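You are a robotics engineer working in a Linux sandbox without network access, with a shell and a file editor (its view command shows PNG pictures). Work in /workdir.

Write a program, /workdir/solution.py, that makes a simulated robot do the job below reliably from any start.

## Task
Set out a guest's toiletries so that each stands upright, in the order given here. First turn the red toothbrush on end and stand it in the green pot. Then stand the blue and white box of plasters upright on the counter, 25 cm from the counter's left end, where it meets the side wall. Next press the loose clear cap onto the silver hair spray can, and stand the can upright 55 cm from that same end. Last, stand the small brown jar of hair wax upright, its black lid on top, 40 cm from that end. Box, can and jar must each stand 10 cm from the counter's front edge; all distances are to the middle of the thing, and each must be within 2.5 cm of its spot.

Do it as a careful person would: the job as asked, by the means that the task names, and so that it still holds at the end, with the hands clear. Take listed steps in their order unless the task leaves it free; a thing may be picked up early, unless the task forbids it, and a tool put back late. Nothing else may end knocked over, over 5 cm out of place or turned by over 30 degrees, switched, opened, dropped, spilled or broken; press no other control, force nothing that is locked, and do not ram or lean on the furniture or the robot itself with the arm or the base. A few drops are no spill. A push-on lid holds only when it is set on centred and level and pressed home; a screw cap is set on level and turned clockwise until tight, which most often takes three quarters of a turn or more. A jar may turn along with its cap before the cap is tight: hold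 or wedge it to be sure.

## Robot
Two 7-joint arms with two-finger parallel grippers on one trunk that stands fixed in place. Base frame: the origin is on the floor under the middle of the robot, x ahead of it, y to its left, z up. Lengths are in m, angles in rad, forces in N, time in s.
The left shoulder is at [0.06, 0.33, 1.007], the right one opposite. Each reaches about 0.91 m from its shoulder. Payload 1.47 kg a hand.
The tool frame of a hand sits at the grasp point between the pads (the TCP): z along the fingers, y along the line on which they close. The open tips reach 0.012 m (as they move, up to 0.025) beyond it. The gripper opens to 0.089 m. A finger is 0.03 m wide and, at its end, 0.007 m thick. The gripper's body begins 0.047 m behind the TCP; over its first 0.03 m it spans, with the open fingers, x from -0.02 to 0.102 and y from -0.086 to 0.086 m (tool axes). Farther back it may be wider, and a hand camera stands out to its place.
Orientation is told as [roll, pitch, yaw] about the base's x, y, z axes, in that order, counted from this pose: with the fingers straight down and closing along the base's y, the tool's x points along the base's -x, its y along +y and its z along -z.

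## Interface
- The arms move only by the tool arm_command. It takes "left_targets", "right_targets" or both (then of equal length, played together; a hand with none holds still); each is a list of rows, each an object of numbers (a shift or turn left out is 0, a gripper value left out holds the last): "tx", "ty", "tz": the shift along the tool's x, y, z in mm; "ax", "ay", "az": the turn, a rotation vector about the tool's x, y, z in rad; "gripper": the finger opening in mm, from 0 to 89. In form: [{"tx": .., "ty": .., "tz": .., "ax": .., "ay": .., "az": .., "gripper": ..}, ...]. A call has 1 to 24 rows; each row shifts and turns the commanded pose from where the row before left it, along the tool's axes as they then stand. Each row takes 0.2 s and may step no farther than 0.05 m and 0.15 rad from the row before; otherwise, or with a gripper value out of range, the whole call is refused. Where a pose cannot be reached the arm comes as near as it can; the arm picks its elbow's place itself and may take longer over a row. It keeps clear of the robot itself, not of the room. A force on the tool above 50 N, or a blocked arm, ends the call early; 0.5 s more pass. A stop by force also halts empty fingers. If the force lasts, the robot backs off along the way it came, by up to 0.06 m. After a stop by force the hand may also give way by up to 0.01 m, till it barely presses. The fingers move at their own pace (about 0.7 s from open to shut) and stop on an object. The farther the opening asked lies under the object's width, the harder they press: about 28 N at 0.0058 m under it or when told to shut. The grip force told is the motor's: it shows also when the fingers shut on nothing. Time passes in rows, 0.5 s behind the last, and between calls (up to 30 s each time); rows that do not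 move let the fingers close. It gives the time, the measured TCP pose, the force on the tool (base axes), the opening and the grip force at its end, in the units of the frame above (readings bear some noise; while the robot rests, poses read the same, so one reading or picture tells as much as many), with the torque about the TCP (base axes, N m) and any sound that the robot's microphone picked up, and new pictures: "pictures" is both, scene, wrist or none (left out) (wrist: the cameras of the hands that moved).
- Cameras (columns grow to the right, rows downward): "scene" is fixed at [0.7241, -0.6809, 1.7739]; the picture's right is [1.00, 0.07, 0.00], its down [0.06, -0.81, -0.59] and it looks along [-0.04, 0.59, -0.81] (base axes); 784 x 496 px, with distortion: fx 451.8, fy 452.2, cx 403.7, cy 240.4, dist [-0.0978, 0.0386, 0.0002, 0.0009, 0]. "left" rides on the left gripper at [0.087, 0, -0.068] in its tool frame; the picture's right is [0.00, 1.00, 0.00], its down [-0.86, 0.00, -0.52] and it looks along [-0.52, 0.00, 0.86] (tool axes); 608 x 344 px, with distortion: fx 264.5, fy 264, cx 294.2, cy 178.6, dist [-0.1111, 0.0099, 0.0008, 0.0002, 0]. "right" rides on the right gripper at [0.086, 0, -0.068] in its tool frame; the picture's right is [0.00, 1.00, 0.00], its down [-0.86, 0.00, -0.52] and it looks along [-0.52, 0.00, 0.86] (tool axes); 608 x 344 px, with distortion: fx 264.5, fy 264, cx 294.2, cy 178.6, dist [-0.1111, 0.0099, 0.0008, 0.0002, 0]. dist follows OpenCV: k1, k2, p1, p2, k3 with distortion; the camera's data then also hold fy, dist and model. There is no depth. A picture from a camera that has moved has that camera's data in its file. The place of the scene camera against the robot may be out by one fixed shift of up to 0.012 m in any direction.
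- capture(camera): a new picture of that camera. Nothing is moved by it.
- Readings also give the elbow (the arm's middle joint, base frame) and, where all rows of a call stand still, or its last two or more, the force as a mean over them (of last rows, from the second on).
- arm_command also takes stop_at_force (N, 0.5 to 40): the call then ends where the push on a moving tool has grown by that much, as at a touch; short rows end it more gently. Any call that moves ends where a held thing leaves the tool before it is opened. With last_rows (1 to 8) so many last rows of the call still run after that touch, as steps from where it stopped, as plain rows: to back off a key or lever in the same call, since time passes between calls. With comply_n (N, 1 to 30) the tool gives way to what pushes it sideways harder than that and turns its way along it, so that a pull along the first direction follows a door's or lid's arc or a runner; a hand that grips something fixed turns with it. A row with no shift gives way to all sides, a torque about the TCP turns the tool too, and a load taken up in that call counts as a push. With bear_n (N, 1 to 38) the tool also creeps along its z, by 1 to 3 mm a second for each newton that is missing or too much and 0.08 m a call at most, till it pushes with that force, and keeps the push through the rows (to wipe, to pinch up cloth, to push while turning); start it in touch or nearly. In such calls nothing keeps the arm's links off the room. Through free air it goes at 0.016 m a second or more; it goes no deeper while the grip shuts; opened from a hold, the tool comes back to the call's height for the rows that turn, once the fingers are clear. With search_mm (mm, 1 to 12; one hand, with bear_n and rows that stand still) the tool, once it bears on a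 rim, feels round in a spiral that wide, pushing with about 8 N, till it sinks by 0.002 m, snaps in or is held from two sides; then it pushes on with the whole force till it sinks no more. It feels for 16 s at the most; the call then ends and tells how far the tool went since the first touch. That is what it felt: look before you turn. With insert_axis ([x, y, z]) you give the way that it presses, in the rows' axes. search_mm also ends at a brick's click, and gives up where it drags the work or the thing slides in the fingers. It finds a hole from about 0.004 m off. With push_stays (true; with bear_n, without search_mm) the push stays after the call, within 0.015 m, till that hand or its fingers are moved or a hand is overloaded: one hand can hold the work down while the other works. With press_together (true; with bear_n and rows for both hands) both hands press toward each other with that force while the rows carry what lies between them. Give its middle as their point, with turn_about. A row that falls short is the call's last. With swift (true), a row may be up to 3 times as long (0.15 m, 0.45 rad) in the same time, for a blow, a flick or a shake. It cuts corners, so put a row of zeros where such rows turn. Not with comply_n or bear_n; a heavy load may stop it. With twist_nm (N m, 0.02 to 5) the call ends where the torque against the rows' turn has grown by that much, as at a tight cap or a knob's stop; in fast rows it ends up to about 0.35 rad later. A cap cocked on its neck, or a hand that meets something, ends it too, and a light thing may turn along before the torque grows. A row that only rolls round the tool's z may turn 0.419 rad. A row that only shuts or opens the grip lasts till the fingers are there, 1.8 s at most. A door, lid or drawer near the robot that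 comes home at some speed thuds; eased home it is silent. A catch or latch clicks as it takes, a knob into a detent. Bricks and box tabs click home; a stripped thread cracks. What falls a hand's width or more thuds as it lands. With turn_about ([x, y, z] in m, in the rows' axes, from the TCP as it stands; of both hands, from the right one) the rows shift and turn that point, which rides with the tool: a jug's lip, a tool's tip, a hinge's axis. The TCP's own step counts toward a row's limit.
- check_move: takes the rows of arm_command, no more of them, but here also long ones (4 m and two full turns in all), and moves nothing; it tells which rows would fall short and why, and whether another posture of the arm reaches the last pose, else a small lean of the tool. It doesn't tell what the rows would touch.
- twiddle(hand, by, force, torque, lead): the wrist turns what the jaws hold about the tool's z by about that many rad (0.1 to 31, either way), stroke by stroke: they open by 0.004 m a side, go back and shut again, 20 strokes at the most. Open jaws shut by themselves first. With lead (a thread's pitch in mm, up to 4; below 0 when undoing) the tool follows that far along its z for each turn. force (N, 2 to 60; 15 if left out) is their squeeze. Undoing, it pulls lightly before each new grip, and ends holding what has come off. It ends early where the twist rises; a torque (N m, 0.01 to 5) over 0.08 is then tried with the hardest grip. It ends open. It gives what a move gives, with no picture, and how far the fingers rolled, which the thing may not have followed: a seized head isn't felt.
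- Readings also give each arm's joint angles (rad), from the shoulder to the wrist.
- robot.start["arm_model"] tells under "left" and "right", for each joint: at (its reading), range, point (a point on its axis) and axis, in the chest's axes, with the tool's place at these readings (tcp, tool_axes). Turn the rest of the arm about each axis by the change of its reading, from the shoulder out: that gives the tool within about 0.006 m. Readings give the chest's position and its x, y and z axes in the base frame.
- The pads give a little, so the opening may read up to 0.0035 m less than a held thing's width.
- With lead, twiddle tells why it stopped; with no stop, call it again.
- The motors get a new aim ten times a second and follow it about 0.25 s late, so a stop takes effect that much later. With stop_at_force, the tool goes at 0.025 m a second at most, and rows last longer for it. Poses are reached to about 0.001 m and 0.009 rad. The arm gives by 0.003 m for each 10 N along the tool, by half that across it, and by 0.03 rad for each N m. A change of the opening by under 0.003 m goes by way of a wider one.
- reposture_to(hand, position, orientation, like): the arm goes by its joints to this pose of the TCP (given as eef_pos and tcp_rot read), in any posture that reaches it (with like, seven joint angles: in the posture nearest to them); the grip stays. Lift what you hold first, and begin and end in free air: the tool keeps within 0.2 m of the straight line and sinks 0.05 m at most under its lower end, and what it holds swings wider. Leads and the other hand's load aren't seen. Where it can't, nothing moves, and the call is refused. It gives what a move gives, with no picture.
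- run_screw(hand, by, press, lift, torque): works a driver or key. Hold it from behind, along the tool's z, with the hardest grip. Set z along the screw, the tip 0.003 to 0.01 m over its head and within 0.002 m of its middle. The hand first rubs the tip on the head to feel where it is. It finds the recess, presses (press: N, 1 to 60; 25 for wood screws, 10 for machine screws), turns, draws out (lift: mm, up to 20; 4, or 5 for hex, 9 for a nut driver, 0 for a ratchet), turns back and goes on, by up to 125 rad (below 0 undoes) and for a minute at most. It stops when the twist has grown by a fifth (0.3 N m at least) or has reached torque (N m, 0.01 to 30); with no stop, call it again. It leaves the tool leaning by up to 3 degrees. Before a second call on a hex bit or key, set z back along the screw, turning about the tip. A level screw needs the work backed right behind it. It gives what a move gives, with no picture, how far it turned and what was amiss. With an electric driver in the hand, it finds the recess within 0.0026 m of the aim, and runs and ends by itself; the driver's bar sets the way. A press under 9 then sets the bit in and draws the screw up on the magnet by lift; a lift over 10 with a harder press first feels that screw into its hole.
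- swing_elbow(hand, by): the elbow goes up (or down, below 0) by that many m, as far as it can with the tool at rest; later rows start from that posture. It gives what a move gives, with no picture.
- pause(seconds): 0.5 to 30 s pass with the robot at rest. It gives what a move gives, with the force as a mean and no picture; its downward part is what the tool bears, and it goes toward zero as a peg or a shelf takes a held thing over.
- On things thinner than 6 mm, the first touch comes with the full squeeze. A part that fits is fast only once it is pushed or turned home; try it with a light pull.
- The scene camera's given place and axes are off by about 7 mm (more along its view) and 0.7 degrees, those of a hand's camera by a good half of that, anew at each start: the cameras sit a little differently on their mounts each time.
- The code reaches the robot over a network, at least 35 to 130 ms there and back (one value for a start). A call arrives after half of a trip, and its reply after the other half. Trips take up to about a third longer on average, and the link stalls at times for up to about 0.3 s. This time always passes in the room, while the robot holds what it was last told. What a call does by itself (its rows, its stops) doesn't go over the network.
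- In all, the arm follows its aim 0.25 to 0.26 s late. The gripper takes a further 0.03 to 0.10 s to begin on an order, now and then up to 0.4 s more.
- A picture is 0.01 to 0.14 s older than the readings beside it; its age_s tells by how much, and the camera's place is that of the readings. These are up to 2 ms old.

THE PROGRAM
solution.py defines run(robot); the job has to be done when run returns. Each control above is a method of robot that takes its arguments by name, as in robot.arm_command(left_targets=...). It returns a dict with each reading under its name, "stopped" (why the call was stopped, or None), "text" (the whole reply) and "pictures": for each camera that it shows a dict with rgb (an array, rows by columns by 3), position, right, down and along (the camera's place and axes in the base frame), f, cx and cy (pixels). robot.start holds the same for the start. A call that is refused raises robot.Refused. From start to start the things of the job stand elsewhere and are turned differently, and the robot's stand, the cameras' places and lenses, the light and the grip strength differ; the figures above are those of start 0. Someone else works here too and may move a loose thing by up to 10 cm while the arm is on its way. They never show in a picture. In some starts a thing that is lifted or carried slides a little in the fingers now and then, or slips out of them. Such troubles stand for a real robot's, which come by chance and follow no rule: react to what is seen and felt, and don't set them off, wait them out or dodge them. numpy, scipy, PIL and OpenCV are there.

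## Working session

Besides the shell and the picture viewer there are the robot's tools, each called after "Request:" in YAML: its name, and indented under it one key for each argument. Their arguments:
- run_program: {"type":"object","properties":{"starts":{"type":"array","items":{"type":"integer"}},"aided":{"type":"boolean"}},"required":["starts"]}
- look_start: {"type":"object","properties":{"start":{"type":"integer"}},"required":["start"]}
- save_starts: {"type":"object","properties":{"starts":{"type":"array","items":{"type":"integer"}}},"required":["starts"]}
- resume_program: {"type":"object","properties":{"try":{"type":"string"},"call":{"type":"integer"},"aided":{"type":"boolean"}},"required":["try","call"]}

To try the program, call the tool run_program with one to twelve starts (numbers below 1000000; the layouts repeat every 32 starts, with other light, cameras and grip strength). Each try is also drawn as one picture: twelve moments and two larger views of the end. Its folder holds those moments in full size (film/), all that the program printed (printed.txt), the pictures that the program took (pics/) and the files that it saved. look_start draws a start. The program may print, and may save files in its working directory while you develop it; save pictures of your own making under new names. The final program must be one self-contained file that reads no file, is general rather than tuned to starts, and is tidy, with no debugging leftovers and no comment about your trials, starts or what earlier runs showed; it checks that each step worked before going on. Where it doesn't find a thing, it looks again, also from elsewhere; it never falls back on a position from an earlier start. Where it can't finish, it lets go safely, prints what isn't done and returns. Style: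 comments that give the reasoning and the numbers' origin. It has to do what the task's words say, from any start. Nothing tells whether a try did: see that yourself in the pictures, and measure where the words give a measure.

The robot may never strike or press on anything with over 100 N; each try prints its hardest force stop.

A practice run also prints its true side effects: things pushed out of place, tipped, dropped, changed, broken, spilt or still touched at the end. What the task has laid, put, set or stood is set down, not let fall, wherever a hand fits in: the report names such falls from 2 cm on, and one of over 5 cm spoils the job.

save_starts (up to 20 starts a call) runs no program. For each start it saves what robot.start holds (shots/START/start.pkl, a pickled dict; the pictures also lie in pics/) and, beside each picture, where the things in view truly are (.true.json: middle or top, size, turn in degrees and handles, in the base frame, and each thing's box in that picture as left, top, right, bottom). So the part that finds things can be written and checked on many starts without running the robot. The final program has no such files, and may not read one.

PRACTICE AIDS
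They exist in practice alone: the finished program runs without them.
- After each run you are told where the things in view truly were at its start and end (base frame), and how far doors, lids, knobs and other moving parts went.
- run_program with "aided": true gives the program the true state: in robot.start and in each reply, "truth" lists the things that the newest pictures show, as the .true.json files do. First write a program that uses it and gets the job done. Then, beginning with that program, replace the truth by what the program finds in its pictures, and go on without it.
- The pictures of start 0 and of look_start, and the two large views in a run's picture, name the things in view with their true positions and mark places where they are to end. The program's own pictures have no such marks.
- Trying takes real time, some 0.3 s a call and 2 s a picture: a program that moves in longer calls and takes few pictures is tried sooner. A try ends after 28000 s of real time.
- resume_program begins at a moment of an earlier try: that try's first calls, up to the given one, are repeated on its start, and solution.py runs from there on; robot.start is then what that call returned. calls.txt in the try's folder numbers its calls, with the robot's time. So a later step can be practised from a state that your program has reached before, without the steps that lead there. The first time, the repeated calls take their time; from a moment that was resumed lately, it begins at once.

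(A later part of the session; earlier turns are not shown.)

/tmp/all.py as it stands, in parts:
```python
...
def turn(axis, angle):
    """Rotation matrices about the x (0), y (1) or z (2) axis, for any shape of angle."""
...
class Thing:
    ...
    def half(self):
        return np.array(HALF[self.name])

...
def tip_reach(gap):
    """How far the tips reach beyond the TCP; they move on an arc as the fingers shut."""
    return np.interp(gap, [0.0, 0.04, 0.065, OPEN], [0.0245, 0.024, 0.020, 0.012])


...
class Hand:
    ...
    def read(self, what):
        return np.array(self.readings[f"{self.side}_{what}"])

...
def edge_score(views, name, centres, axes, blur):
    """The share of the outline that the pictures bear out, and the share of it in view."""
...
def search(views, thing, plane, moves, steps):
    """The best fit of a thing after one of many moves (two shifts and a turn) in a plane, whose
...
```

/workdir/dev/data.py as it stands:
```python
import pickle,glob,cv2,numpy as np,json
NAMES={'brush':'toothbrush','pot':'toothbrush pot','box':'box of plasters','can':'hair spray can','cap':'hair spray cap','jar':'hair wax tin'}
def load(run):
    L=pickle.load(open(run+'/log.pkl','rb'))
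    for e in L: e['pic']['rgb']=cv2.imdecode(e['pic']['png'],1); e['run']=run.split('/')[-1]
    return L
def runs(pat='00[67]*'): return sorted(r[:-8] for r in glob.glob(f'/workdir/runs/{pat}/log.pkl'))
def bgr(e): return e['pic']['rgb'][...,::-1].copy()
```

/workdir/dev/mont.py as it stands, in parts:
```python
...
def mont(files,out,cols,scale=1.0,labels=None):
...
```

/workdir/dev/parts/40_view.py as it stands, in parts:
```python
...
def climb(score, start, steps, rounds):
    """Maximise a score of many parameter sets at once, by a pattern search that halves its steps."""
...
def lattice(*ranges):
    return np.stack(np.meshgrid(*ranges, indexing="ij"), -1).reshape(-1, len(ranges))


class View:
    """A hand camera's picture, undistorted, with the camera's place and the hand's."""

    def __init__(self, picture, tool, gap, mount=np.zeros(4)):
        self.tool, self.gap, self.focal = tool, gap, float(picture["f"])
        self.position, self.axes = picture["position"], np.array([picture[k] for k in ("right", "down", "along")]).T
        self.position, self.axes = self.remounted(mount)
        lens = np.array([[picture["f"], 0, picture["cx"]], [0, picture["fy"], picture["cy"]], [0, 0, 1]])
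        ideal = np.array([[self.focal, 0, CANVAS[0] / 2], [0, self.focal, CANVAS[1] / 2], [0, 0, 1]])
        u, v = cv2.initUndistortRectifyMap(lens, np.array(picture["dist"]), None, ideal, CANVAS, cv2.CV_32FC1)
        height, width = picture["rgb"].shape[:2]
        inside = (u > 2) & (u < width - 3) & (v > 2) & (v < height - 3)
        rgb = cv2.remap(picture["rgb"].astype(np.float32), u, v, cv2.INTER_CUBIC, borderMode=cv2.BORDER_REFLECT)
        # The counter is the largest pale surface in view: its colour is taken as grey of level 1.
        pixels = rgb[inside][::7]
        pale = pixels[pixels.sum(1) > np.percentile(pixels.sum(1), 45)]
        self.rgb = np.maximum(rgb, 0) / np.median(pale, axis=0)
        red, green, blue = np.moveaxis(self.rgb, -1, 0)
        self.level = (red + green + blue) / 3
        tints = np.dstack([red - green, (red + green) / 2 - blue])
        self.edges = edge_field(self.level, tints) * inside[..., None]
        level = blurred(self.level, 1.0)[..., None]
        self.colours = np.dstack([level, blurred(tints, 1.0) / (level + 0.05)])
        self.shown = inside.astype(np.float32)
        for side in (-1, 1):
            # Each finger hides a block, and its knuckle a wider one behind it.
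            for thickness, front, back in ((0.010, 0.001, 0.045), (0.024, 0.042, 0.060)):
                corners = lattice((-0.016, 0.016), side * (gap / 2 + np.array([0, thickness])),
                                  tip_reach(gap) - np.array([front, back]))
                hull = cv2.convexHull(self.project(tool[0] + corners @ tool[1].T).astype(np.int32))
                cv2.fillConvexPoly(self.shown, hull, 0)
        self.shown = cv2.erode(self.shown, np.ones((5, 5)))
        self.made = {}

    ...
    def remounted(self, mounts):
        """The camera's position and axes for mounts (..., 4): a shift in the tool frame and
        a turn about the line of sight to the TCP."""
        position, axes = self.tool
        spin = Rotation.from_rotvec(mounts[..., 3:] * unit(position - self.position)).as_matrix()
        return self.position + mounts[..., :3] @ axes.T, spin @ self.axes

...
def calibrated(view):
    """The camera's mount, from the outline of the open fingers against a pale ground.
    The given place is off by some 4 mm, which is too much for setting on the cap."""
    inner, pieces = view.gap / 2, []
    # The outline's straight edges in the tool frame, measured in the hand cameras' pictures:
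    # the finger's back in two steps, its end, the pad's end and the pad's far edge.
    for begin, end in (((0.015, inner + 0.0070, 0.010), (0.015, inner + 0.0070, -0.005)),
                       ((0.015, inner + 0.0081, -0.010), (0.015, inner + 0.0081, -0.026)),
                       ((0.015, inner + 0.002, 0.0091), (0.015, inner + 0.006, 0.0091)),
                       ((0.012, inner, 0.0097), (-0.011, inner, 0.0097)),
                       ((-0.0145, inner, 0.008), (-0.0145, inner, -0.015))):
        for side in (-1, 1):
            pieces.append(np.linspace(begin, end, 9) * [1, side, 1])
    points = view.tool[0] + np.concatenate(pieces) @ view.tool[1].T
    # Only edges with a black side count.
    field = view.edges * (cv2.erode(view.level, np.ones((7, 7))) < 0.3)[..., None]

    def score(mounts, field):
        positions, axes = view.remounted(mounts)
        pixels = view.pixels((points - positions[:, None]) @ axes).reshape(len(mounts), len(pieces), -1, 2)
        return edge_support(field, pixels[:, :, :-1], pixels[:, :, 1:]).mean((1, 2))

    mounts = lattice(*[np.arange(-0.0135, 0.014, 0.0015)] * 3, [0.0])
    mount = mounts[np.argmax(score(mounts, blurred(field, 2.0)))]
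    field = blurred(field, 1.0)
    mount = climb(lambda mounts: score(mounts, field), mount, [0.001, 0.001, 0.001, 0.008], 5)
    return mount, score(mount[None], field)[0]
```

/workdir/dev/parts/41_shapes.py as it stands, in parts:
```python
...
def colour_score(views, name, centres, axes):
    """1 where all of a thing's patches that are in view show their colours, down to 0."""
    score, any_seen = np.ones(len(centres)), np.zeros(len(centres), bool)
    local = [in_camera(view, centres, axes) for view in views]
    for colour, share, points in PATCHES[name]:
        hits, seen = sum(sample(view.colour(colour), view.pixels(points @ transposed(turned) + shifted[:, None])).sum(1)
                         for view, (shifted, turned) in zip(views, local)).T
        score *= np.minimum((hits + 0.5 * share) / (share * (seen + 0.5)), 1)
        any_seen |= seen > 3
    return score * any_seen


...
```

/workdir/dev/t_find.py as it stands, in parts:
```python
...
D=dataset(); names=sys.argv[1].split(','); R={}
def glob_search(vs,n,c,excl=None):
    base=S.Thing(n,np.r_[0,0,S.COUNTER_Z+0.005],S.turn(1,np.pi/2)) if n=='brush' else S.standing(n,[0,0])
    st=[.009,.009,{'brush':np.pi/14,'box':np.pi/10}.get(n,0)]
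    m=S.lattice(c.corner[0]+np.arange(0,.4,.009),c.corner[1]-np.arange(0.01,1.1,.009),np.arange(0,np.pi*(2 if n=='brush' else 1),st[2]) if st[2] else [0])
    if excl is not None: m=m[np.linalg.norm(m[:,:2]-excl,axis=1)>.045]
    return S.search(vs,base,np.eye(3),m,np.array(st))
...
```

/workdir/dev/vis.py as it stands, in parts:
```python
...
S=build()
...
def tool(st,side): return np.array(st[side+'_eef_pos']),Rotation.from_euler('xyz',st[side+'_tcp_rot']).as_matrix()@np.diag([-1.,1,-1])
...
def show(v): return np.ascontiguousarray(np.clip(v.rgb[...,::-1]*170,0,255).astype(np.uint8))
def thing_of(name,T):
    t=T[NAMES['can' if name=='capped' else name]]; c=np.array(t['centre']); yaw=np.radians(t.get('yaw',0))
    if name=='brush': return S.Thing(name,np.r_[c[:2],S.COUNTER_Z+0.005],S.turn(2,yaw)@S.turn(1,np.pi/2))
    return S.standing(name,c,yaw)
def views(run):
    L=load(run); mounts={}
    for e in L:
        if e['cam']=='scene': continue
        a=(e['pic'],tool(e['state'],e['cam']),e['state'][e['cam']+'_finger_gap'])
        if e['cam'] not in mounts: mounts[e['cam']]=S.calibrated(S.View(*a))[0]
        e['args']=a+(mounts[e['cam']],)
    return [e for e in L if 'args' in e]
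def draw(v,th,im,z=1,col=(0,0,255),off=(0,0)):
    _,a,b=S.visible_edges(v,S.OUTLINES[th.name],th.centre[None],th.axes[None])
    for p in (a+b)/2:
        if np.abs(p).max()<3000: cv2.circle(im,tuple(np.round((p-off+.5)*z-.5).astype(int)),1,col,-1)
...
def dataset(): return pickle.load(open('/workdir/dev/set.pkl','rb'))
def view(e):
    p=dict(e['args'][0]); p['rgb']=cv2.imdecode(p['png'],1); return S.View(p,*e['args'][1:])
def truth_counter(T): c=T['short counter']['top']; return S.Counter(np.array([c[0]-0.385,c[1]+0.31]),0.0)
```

```bash
cd /workdir/dev; cat > t_bias.py <<'E'
from vis import *
D=dataset(); R=[]
for k,e in enumerate(D):
    if e['note']=='start' and k%3: continue
    v=view(e)
    for n in e['rest']:
        if n in('brush','box'): continue
        th=thing_of(n,e['truth']); es,vis=S.edge_score([v],n,th.centre[None],th.axes[None],.6)
        if vis[0]<.9: continue
        m=S.lattice([-.005,0,.005],[-.005,0,.005],[0]); f,s=S.search([v],th,np.eye(3),m,np.array([.005,.005,0]))
        if s<.25: continue
        A=v.tool[1]; h=np.arctan2(A[1,1],A[0,1])+np.pi/2; Rz=S.turn(2,h)
        R.append((n,e['note'],e['run'],e['cam'],(f.centre-th.centre)*1000,Rz.T@(f.centre-th.centre)*1000,Rz.T@(th.centre-v.position),s))
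pickle.dump(R,open('/tmp/R.pkl','wb'))
def rep(lab,sel):
    if len(sel)<3: return
    a=np.array([r[5][:2] for r in sel]); b=np.array([r[4][:2] for r in sel]); print(lab,len(sel),'hand frame mean',np.round(a.mean(0),1),'sd',np.round(a.std(0),1),'world mean',np.round(b.mean(0),1),'rel',np.round(np.mean([r[6] for r in sel],0),2))
for n,note in [('cap','hover cap'),('cap','around cap'),('jar','hover jar'),('jar','around jar'),('jar','after jar'),('can','carried cap'),('capped','after can')]:
    rep(n+' '+note,[r for r in R if r[0]==n and r[1]==note])
for note in('survey','start'):
    rep(note,[r for r in R if r[1]==note]); rep(' left of',[r for r in R if r[1]==note and r[6][1]>.1]); rep(' right of',[r for r in R if r[1]==note and r[6][1]<-.1])
for run in sorted({r[2] for r in R if 'shot' not in r[2]}): rep(run,[r for r in R if r[2]==run and r[3]=='left' and np.linalg.norm(r[6])<.25])
E
python3 t_bias.py
```

```text
cap hover cap 6 hand frame mean [-0.4  0.1] sd [1.5 1.5] world mean [-0.5  0.5] rel [-0.09  0.   -0.15]
cap around cap 6 hand frame mean [-0.9 -0.2] sd [1.4 1.4] world mean [-0.9  0.7] rel [-0.09  0.   -0.09]
jar hover jar 7 hand frame mean [ 0.  -0.4] sd [1.  1.2] world mean [-0.1 -0.4] rel [-0.09  0.   -0.15]
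jar around jar 7 hand frame mean [-0.4 -0.6] sd [0.8 1.1] world mean [-0.4 -0.1] rel [-0.09  0.   -0.1 ]
jar after jar 7 hand frame mean [-0.  -0.4] sd [1.2 1.4] world mean [-0.1 -0.5] rel [-0.08  0.   -0.16]
can carried cap 6 hand frame mean [-0.5  0.1] sd [1.6 1. ] world mean [0.6 0. ] rel [-0.08 -0.   -0.24]
capped after can 5 hand frame mean [-0.3  0. ] sd [1.3 1.3] world mean [0.3 0. ] rel [-0.09 -0.   -0.22]
survey 68 hand frame mean [-0.5 -0.2] sd [1.7 2.8] world mean [-0.5 -0.2] rel [ 0.08  0.01 -0.39]
 left of 22 hand frame mean [-0.8 -0.6] sd [2.2 2.5] world mean [-0.8 -0.6] rel [ 0.09  0.28 -0.4 ]
 right of 23 hand frame mean [-0.3  0.2] sd [1.3 3.1] world mean [-0.3  0.2] rel [ 0.06 -0.21 -0.38]
start 62 hand frame mean [-0.5  1.2] sd [2.3 2.1] world mean [ 0.5 -1.2] rel [-0.29 -0.01 -0.4 ]
 left of 15 hand frame mean [-0.7  2.5] sd [2.3 2.9] world mean [ 0.7 -2.5] rel [-0.27  0.3  -0.4 ]
 right of 18 hand frame mean [-0.8  0.2] sd [2.4 1.5] world mean [ 0.8 -0.2] rel [-0.27 -0.29 -0.4 ]
006_start0 10 hand frame mean [ 0.3 -0.5] sd [0.3 0.6] world mean [-0.2 -0.5] rel [-0.03  0.04 -0.16]
006_start24 8 hand frame mean [-2.8  0.6] sd [0.7 0.3] world mean [0.9 2. ] rel [-0.08  0.03 -0.14]
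007_start33 9 hand frame mean [ 0.4 -1.3] sd [0.3 0.5] world mean [-1. -1.] rel [-0.09  0.01 -0.14]
007_start34 10 hand frame mean [-0.8  1.4] sd [0.4 0.6] world mean [1.6 0.1] rel [-0.08  0.02 -0.15]
007_start35 9 hand frame mean [-1.  -1.5] sd [1.3 0.5] world mean [-1.3 -0.9] rel [-0.1  -0.01 -0.13]
007_start39 8 hand frame mean [0.6 1.3] sd [0.3 0.3] world mean [-0.5  1.3] rel [-0.09 -0.01 -0.15]
007_start40 10 hand frame mean [ 0.9 -1. ] sd [0.4 0.4] world mean [-0.5 -1.2] rel [-0.08  0.02 -0.15]
```

```bash
cd /workdir/dev; cat > t_hand.py <<'E'
from vis import *
D=dataset()
for k,e in enumerate(D):
    if e['note'] not in('lifted jar','carried jar'): continue
    v=view(e); p,R=v.tool; t=e['truth'][NAMES['jar']]; c=np.array(t['centre'])+[0,0,.002]
    def sc(x): return S.edge_score([v],'jar',c+x@R.T,np.tile(np.eye(3),(len(x),1,1)),.6)[0]
    x=S.climb(sc,[0,0,0],[.001]*3,4)
    print(e['run'],e['note'],'truth rel',np.round(R.T@(c-p)*1000,1),'seen rel',np.round((R.T@(c-p)+x)*1000,1),'mount',np.round(e['args'][3]*1000,1),round(float(sc(x[None])[0]),2))
E
python3 t_hand.py
```

```text
006_start0 lifted jar truth rel [-2.1 -0.4 43.5] seen rel [-1.8 -0.1 43.6] mount [ 0.3 -0.9 -1.1 -4.5] 0.36
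006_start0 carried jar truth rel [13.  -6.1 36.4] seen rel [13.1 -5.4 38. ] mount [ 0.3 -0.9 -1.1 -4.5] 0.2
006_start24 lifted jar truth rel [ 0.1 -0.1 24. ] seen rel [-2.   0.3 24.6] mount [ 0.3  1.4 -3.4  4. ] 0.48
006_start24 carried jar truth rel [ 0.4  0.2 25.2] seen rel [-2.2  0.3 24.9] mount [ 0.3  1.4 -3.4  4. ] 0.5
007_start33 lifted jar truth rel [-0.2 -0.  23. ] seen rel [-0.1  2.  23.5] mount [ 3.8  1.  -2.1 -5.5] 0.48
007_start33 carried jar truth rel [-0.2  0.6 23.5] seen rel [-0.2  1.7 23.1] mount [ 3.8  1.  -2.1 -5.5] 0.46
007_start34 lifted jar truth rel [ 1.7 -0.3 24. ] seen rel [-0.6 -0.3 25. ] mount [ 2.2 -2.7 -2.4  3. ] 0.52
007_start34 carried jar truth rel [ 1.2  0.1 24.3] seen rel [-0.6 -0.5 24.8] mount [ 2.2 -2.7 -2.4  3. ] 0.53
007_start35 lifted jar truth rel [ 0.8 -0.4 23.7] seen rel [-0.2  1.8 23.1] mount [-6.6  6.9 -1.6  3.5] 0.47
007_start35 carried jar truth rel [ 0.7 -0.1 23. ] seen rel [-0.5  1.7 23.1] mount [-6.6  6.9 -1.6  3.5] 0.5
007_start39 lifted jar truth rel [-0.   0.2 24. ] seen rel [-0.2 -1.6 24. ] mount [-1.6 -2.4 -3.6 -3. ] 0.43
007_start39 carried jar truth rel [-0.7 -0.6 23.5] seen rel [-0.3 -1.3 23.7] mount [-1.6 -2.4 -3.6 -3. ] 0.47
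007_start40 lifted jar truth rel [ 1.   0.4 25.3] seen rel [ 1.4  1.1 25.3] mount [ 2.9 -2.3 -3.3 -4.5] 0.46
007_start40 carried jar truth rel [ 1.2  0.3 24.7] seen rel [ 1.3  1.3 25.1] mount [ 2.9 -2.3 -3.3 -4.5] 0.51
```

```bash
cd /workdir/dev; cat > t_c2.py <<'E'
from vis import *; from mont import mont
out=[]
for r in ['007_start33','007_start35','006_start24']:
    L=[e for e in views('/workdir/runs/'+r) if e['cam']=='left']
    for e in L:
        if e['note'] not in('','survey','hover jar','after jar','hover cap','end'): continue
        p,R=e['args'][1]; v=S.View(*e['args'][:3]); 
        S_tip=S.tip_reach(v.gap)
        m,s=S.calibrated(v)
        print(r,e['note'],'gap',v.gap,'cam',np.round(R.T@(e['pic']['position']-p)*1000,1),np.round(R.T@e['pic']['along'],4),np.round(m*1000,1),round(s,2),e['pic']['f'],e['pic']['cx'])
E
python3 t_c2.py
```

```text
007_start33  gap 0.0885 cam [ 86.1  -1.2 -68.7] [-5.164e-01 -5.000e-04  8.564e-01] [ 3.8  1.  -2.1 -5.5] 0.58 264.5 294.2
007_start33 survey gap 0.0885 cam [ 87.3   1.  -68.4] [-5.178e-01  7.000e-04  8.556e-01] [ 2.7 -1.3 -2.2 -6.5] 0.5 264.5 294.2
007_start33 survey gap 0.0885 cam [ 87.5   1.2 -68.5] [-5.180e-01  6.000e-04  8.554e-01] [ 2.6 -1.6 -2.2 -5. ] 0.49 264.5 294.2
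007_start33 hover cap gap 0.0815 cam [ 87.6  -0.  -68.9] [-5.180e-01 -1.000e-04  8.554e-01] [ 2.4 -0.1 -4.6 -6. ] 0.54 264.5 294.2
007_start33 hover jar gap 0.086 cam [ 87.4   0.7 -68.8] [-5.174e-01  1.000e-04  8.559e-01] [ 2.8 -0.9 -3.3 -5. ] 0.54 264.5 294.2
007_start33 after jar gap 0.081 cam [ 87.5  -0.1 -68.7] [-5.181e-01  4.000e-04  8.554e-01] [ 3.1 -0.1 -5.6 -5.5] 0.49 264.5 294.2
007_start33 end gap 0.081 cam [ 86.7   0.6 -68.7] [-5.178e-01 -5.000e-04  8.555e-01] [ 4.1 -0.5 -5.7 -7. ] 0.41 264.5 294.2
007_start35  gap 0.0891 cam [ 87.3  -0.9 -68.8] [-0.5169 -0.0011  0.856 ] [-6.6  6.9 -1.6  3.5] 0.54 264.5 294.2
007_start35 survey gap 0.0891 cam [ 86.3   1.1 -69. ] [-5.161e-01  7.000e-04  8.565e-01] [-5.6  4.7 -1.4  4. ] 0.46 264.5 294.2
007_start35 survey gap 0.0891 cam [ 86.6   0.5 -69. ] [-5.171e-01  8.000e-04  8.559e-01] [-5.8  5.3 -1.4  4.5] 0.47 264.5 294.2
007_start35 hover cap gap 0.0817 cam [ 87.1   0.9 -68.4] [-0.5158 -0.0011  0.8567] [-6.6  5.2 -4.9  3.5] 0.52 264.5 294.2
007_start35 hover jar gap 0.0856 cam [ 87.1   0.8 -68.6] [-5.168e-01 -7.000e-04  8.561e-01] [-7.1  5.2 -2.1  2.5] 0.56 264.5 294.2
007_start35 after jar gap 0.0813 cam [ 86.8   0.9 -68.3] [-5.170e-01  6.000e-04  8.559e-01] [-6.   5.1 -5.1  2.5] 0.49 264.5 294.2
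007_start35 end gap 0.0813 cam [ 86.4   1.  -68.7] [-5.174e-01 -7.000e-04  8.558e-01] [-5.1  5.3 -5.  -1.5] 0.43 264.5 294.2
006_start24  gap 0.0886 cam [ 87.8   0.8 -68.9] [-5.17e-01  5.00e-04  8.56e-01] [ 0.3  1.4 -3.4  4. ] 0.51 264.5 294.2
006_start24 survey gap 0.0886 cam [ 85.9  -0.6 -69.6] [-5.171e-01  4.000e-04  8.559e-01] [ 2.3  2.9 -2.8  4.5] 0.49 264.5 294.2
006_start24 hover cap gap 0.0815 cam [ 85.7   0.5 -69. ] [-5.176e-01 -4.000e-04  8.555e-01] [ 2.8  2.  -6.4  1. ] 0.53 264.5 294.2
006_start24 hover jar gap 0.0862 cam [ 86.8   0.6 -68.7] [-0.5164  0.0011  0.8564] [ 1.4  1.6 -4.9  3. ] 0.56 264.5 294.2
006_start24 after jar gap 0.0808 cam [ 86.9   0.8 -69. ] [-5.162e-01  5.000e-04  8.564e-01] [ 1.2  1.4 -6.4  4.5] 0.54 264.5 294.2
006_start24 end gap 0.0808 cam [ 85.8  -1.2 -68.8] [-0.5172  0.001   0.8559] [  0.2   1.5  -2.1 -21. ] 0.41 264.5 294.2
```

```bash
cd /workdir/dev; python3 - <<'E'
from vis import *
A={}
for e in dataset():
    p,R=e['args'][1]; A.setdefault((e['run'] if 'shot' not in e['run'] else 'shots',e['cam']),[]).append(R.T@(e['args'][0]['position']-p)*1000)
for k,a in A.items(): print(k,len(a),np.round(np.mean(a,0),2),np.round(np.std(a,0),2))
E
```

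```text
('shots', 'left') 32 [ 86.33  -0.19 -68.81] [0.93 0.82 0.38]
('shots', 'right') 32 [ 86.32  -0.1  -68.41] [0.83 0.69 0.27]
('006_start0', 'right') 6 [ 86.88   0.8  -67.84] [0.81 0.3  0.36]
('006_start0', 'left') 21 [ 87.66  -0.23 -68.61] [0.49 0.47 0.31]
('006_start24', 'right') 6 [ 86.51  -0.62 -68.44] [0.44 0.32 0.14]
('006_start24', 'left') 21 [ 86.21   0.56 -68.83] [0.72 0.67 0.31]
('006_start5', 'right') 6 [ 86.17  -0.29 -68.14] [0.53 0.53 0.14]
('006_start5', 'left') 1 [ 87.24   0.99 -68.74] [0. 0. 0.]
('007_start33', 'right') 6 [ 86.99  -0.32 -68.42] [0.81 0.48 0.18]
('007_start33', 'left') 22 [ 87.4    0.42 -68.86] [0.36 0.33 0.22]
('007_start34', 'right') 6 [ 86.76  -0.66 -67.87] [0.66 0.13 0.54]
('007_start34', 'left') 22 [ 86.07  -0.27 -68.74] [0.61 0.68 0.16]
('007_start35', 'right') 6 [ 86.07   0.26 -68.32] [0.22 0.55 0.15]
('007_start35', 'left') 22 [ 86.79   0.76 -68.67] [0.57 0.46 0.24]
('007_start38', 'right') 6 [ 86.16   0.51 -68.51] [0.92 0.6  0.16]
('007_start38', 'left') 7 [ 86.76   0.92 -69.06] [0.56 0.1  0.24]
('007_start39', 'right') 6 [ 86.93  -0.   -68.07] [0.79 0.63 0.11]
('007_start39', 'left') 22 [ 87.43  -0.12 -68.67] [0.23 0.57 0.2 ]
('007_start40', 'right') 6 [ 87.14   0.51 -67.9 ] [0.35 0.6  0.65]
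('007_start40', 'left') 22 [ 87.66   0.22 -69.  ] [0.17 0.45 0.16]
```

```bash
cd /workdir/dev; python3 - <<'E'
s=open('parts/40_view.py').read()
s=s.replace('''    def __init__(self, picture, tool, gap, mount=np.zeros(4)):
        self.tool, self.gap, self.focal = tool, gap, float(picture["f"])
        self.position, self.axes = picture["position"], np.array([picture[k] for k in ("right", "down", "along")]).T
        self.position, self.axes = self.remounted(mount)
''','''    def __init__(self, picture, tool, gap, mount=None):
        self.tool, self.gap, self.focal = tool, gap, float(picture["f"])
        self.position, self.axes = picture["position"], np.array([picture[k] for k in ("right", "down", "along")]).T
        if mount is not None:
            self.position, self.axes = self.remounted(mount)
''')
s=s.replace('''        """The camera's position and axes for mounts (..., 4): a shift in the tool frame and
        a turn about the line of sight to the TCP."""''','''        """The camera's position and axes for mounts (..., 4): its place in the tool frame and
        a turn about the line of sight to the TCP."""''')
s=s.replace("return self.position + mounts[..., :3] @ axes.T, spin @ self.axes","return position + mounts[..., :3] @ axes.T, spin @ self.axes")
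s=s.replace('''    mounts = lattice(*[np.arange(-0.0135, 0.014, 0.0015)] * 3, [0.0])
''','''    given = (view.position - view.tool[0]) @ view.tool[1]
    mounts = lattice(*(x + np.arange(-0.0135, 0.014, 0.0015) for x in given), [0.0])
''')
open('parts/40_view.py','w').write(s)
s=open('parts/41_shapes.py').read()
s=s.replace('''    """1 where all of a thing's patches that are in view show their colours, down to 0."""
    score, any_seen = np.ones(len(centres)), np.zeros(len(centres), bool)
''','''    """1 where all of a thing's patches show their colours, down to 0; one out of view gives a half."""
    score = np.ones(len(centres))
''')
s=s.replace('''        score *= np.minimum((hits + 0.5 * share) / (share * (seen + 0.5)), 1)
        any_seen |= seen > 3
    return score * any_seen
''','''        score *= np.minimum((hits / share + 0.5) / (seen + 1), 1)
    return score
''')
open('parts/41_shapes.py','w').write(s)
E
python3 mkset.py; python3 t_bias.py | tail -14; python3 t_hand.py | cut -c1-100 | tail -12
```

```text
cal [0.38 0.46 0.46 0.53 0.61]
/workdir/runs/003_start0 'pic'
/workdir/runs/004_start0 'pic'
/workdir/runs/005_start4 'pic'
278
capped after can 5 hand frame mean [-1.   0.4] sd [0.4 0.4] world mean [0.2 0.4] rel [-0.09 -0.   -0.22]
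survey 68 hand frame mean [-1.1  0.4] sd [1.7 1.8] world mean [-1.1  0.4] rel [ 0.09  0.01 -0.39]
 left of 21 hand frame mean [-1.5 -0.3] sd [2.5 1.8] world mean [-1.5 -0.3] rel [ 0.1   0.29 -0.4 ]
 right of 24 hand frame mean [-1.   0.7] sd [1.2 2. ] world mean [-1.   0.7] rel [ 0.07 -0.21 -0.38]
start 62 hand frame mean [-0.5  1.2] sd [2.3 2.1] world mean [ 0.5 -1.2] rel [-0.29 -0.01 -0.4 ]
 left of 15 hand frame mean [-0.7  2.5] sd [2.3 2.9] world mean [ 0.7 -2.5] rel [-0.27  0.3  -0.4 ]
 right of 18 hand frame mean [-0.8  0.2] sd [2.4 1.5] world mean [ 0.8 -0.2] rel [-0.27 -0.29 -0.4 ]
006_start0 10 hand frame mean [-1.2 -0.1] sd [0.2 0.4] world mean [-0.4  1. ] rel [-0.03  0.04 -0.16]
006_start24 8 hand frame mean [-1.1  0.5] sd [0.2 0.4] world mean [0.7 0.5] rel [-0.09  0.03 -0.14]
007_start33 9 hand frame mean [-1.   0.2] sd [0.5 0.6] world mean [-0.2  1. ] rel [-0.09  0.01 -0.14]
007_start34 10 hand frame mean [-0.7  0.4] sd [0.4 0.4] world mean [0.6 0.2] rel [-0.08  0.02 -0.15]
007_start35 9 hand frame mean [-0.4 -0. ] sd [0.6 0.2] world mean [-0.1  0.1] rel [-0.1  -0.02 -0.13]
007_start39 7 hand frame mean [-1.1  0.1] sd [0.4 0.2] world mean [-0.8 -0.7] rel [-0.08 -0.   -0.15]
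007_start40 10 hand frame mean [-1.   0.3] sd [0.5 0.2] world mean [-0.1  1. ] rel [-0.08  0.02 -0.15]
006_start24 lifted jar truth rel [ 0.1 -0.1 24. ] seen rel [-1.2  0.  25. ] mount [ 88.1   2.2 -72.3
006_start24 carried jar truth rel [ 0.4  0.2 25.2] seen rel [-1.2 -0.1 25.1] mount [ 88.1   2.2 -72.
007_start33 lifted jar truth rel [-0.2 -0.  23. ] seen rel [-1.7  0.4 23.5] mount [ 89.9  -0.2 -70.8
007_start33 carried jar truth rel [-0.2  0.6 23.5] seen rel [-1.6  0.3 23.4] mount [ 89.9  -0.2 -70.
007_start34 lifted jar truth rel [ 1.7 -0.3 24. ] seen rel [-0.1  0.1 24.6] mount [ 88.2  -1.7 -71.4
007_start34 carried jar truth rel [ 1.2  0.1 24.3] seen rel [-0.3  0.2 24.7] mount [ 88.2  -1.7 -71.
007_start35 lifted jar truth rel [ 0.8 -0.4 23.7] seen rel [-0.2  0.  23. ] mount [ 80.7   6.  -70.4
007_start35 carried jar truth rel [ 0.7 -0.1 23. ] seen rel [-0.5 -0.  23. ] mount [ 80.7   6.  -70.
007_start39 lifted jar truth rel [-0.   0.2 24. ] seen rel [-1.7 -0.1 23.6] mount [ 84.4  -1.4 -72.5
007_start39 carried jar truth rel [-0.7 -0.6 23.5] seen rel [-1.8 -0.1 23.6] mount [ 84.4  -1.4 -72.
007_start40 lifted jar truth rel [ 1.   0.4 25.3] seen rel [-0.5 -0.1 24.9] mount [ 88.8  -3.5 -72.5
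007_start40 carried jar truth rel [ 1.2  0.3 24.7] seen rel [-0.3  0.1 24.8] mount [ 88.8  -3.5 -72.
```

```bash
cd /workdir/dev; python3 - <<'E'
s=open('parts/40_view.py').read()
a=s.index("    for begin, end in (((0.015"); b=s.index("        for side in (-1, 1):\n            pieces")
s=s[:a]+'''    for begin, end in (((0.016, inner + 0.0070, 0.010), (0.016, inner + 0.0070, -0.005)),
                       ((0.016, inner + 0.0081, -0.010), (0.016, inner + 0.0081, -0.026)),
                       ((0.016, inner + 0.002, 0.0091), (0.016, inner + 0.006, 0.0091)),
                       ((0.013, inner, 0.0097), (-0.010, inner, 0.0097)),
                       ((-0.0135, inner, 0.008), (-0.0135, inner, -0.015))):
'''+s[b:]
open('parts/40_view.py','w').write(s)
E
python3 mkset.py >/dev/null; (python3 t_find.py can,cap,capped 2 > /tmp/a.txt 2>&1 &  python3 t_find.py pot,jar,box,brush 3 > /tmp/b.txt 2>&1; wait); cat /tmp/a.txt /tmp/b.txt
```

```text
42 shot21 start cap err 121.2 s 0.18 false 0.18 col 0.82 vis 1.00 d 0.49
108 006_start24 pressed can err 17.1 s 0.12 false 0.06 col 0.35 vis 1.00 d 0.19
132 007_start33 after brush can err 311.5 s 0.15 false 0.15 col 0.00 vis 0.77 d 0.45
160 007_start34 after brush can err 342.9 s 0.18 false 0.18 col 0.15 vis 1.00 d 0.42
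188 007_start35 after brush can err 8.8 s 0.35 false 0.26 col 1.00 vis 1.00 d 0.43
192 007_start35 carried box cap err 0.7 s 0.32 false 0.25 col 1.00 vis 1.00 d 0.22
202 007_start35 after can capped err 214.3 s 0.07 false 0.07 col 0.03 vis 1.00 d 0.24
240 007_start39 pressed can err 46.6 s 0.06 false 0.05 col 0.10 vis 1.00 d 0.19
cap 56 ok 55 err [2.13, 4.45, 7.77] near [0.62, 1.01, 1.09] score [0.25, 0.3, 0.34] false [0.16, 0.19, 0.28] t 0.07
can 42 ok 37 err [1.53, 3.86, 4.37] near [0.73, 2.57, 3.89] score [0.23, 0.28, 0.36] false [0.12, 0.17, 0.26] t 0.16
capped 3 ok 2 err [0.47, 0.59, 0.62] near [0.47, 0.59, 0.62] score [0.35, 0.35, 0.35] false [0.07, 0.1, 0.11] t 0.17
0 shot0 start brush err 3.5 s 0.37 false 0.39 col 1.00 vis 1.00 d 0.62
6 shot3 start brush err 188.3 s 0.24 false 0.22 col 0.04 vis 0.89 d 0.76
9 shot4 start box err 2.7 s 0.33 false 0.29 col 1.00 vis 0.84 d 0.61
9 shot4 start brush err 3.2 s 0.44 false 0.36 col 1.00 vis 1.00 d 0.55
12 shot6 start brush err 5.8 s 0.50 false 0.42 col 1.00 vis 1.00 d 0.55
36 shot18 start brush err 7.2 s 0.40 false 0.33 col 0.71 vis 1.00 d 0.76
39 shot19 start brush err 7.2 s 0.37 false 0.29 col 0.42 vis 1.00 d 0.64
48 shot24 start pot err 11.1 s 0.31 false 0.22 col 1.00 vis 1.00 d 0.84
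48 shot24 start brush err 8.9 s 0.51 false 0.33 col 1.00 vis 1.00 d 0.75
54 shot27 start brush err 29.8 s 0.48 false 0.16 col 1.00 vis 0.82 d 0.78
60 shot30 start brush err 8.2 s 0.46 false 0.34 col 0.95 vis 1.00 d 0.64
63 shot31 start box err 1.8 s 0.36 false 0.38 col 1.00 vis 0.83 d 0.76
66 006_start0 hover brush brush err 1.5 s 0.64 false 0.50 col 1.00 vis 0.94 d 0.16
72 006_start0 around box box err 110.8 s 0.31 false 0.31 col 0.04 vis 0.94 d 0.14
93 006_start24 hover brush brush err 1.6 s 0.60 false 0.55 col 1.00 vis 0.89 d 0.16
99 006_start24 around box box err 33.8 s 0.27 false 0.26 col 0.81 vis 0.88 d 0.16
102 006_start24 after box box err 85.9 s 0.21 false 0.21 col 1.00 vis 1.00 d 0.19
105 006_start24 lifted cap box err 18.4 s 0.19 false 0.09 col 0.07 vis 0.73 d 0.29
132 007_start33 after brush jar err 558.3 s 0.06 false 0.03 col 0.04 vis 0.81 d 0.55
132 007_start33 after brush box err 839.9 s 0.35 false 0.35 col 0.00 vis 1.00 d 0.90
141 007_start33 carried cap box err 140.5 s 0.03 false 0.03 col 0.04 vis 0.82 d 0.45
144 007_start33 lifted can box err 150.8 s 0.15 false 0.15 col 0.04 vis 0.73 d 0.41
159 007_start34 carried brush box err 5.0 s 0.29 false 0.28 col 1.00 vis 0.81 d 0.72
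168 007_start34 lifted cap box err 161.4 s 0.02 false 0.03 col 0.06 vis 0.75 d 0.29
171 007_start34 pressed jar err 203.0 s 0.10 false 0.10 col 0.04 vis 1.00 d 0.39
192 007_start35 carried box jar err 0.8 s 0.28 false 0.22 col 0.68 vis 1.00 d 0.31
198 007_start35 on can box err 336.7 s 0.34 false 0.34 col 0.07 vis 1.00 d 0.33
201 007_start35 carried can box err 31.5 s 0.26 false 0.25 col 0.60 vis 0.76 d 0.45
252 007_start40 survey brush err 2.5 s 0.51 false 0.45 col 1.00 vis 1.00 d 0.49
jar 48 ok 46 err [1.51, 3.95, 5.66] near [0.52, 0.85, 1.8] score [0.13, 0.41, 0.47] false [0.09, 0.16, 0.22] t 0.06
box 46 ok 36 err [2.53, 4.93, 6.29] near [2.51, 3.69, 4.87] score [0.28, 0.32, 0.37] false [0.21, 0.31, 0.38] t 0.33
brush 35 ok 31 err [2.89, 5.75, 7.18] near [1.58, 2.87, 2.89] score [0.37, 0.44, 0.52] false [0.34, 0.41, 0.55] t 0.62
pot 25 ok 24 err [3.03, 4.83, 5.69] near  score [0.14, 0.23, 0.4] false [0.11, 0.16, 0.22] t 0.08
```

```bash
cd /workdir/dev; cat > t_show.py <<'E'
from vis import *; from mont import mont
import sys
src=open('t_find.py').read(); exec(src[src.index('def glob_search'):src.index('bad=[]')])
D=dataset(); out=[];lab=[]
for a in sys.argv[1:]:
    k,n=a.split(':')[:2]; e=D[int(k)]; v=view(e); c=truth_counter(e['truth']); th=thing_of(n,e['truth'])
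    f,s=glob_search([v],n,c,th.centre[:2] if a.endswith(':f') else None)
    im=show(v); im[v.shown<.5]//=2; draw(v,th,im,1,(0,255,0)); draw(v,f,im); out.append(im[20:400,40:720]); lab.append(f'{a} {e["note"]} {s:.2f}')
mont(out,'m1.png',3,.85,lab)
E
python3 t_show.py 72:box 99:box 102:box 132:box 198:box 63:box:f 9:box:f 159:box:f 0:brush:f 252:brush:f 66:brush:f 202:capped
```

```text
(no output)
```

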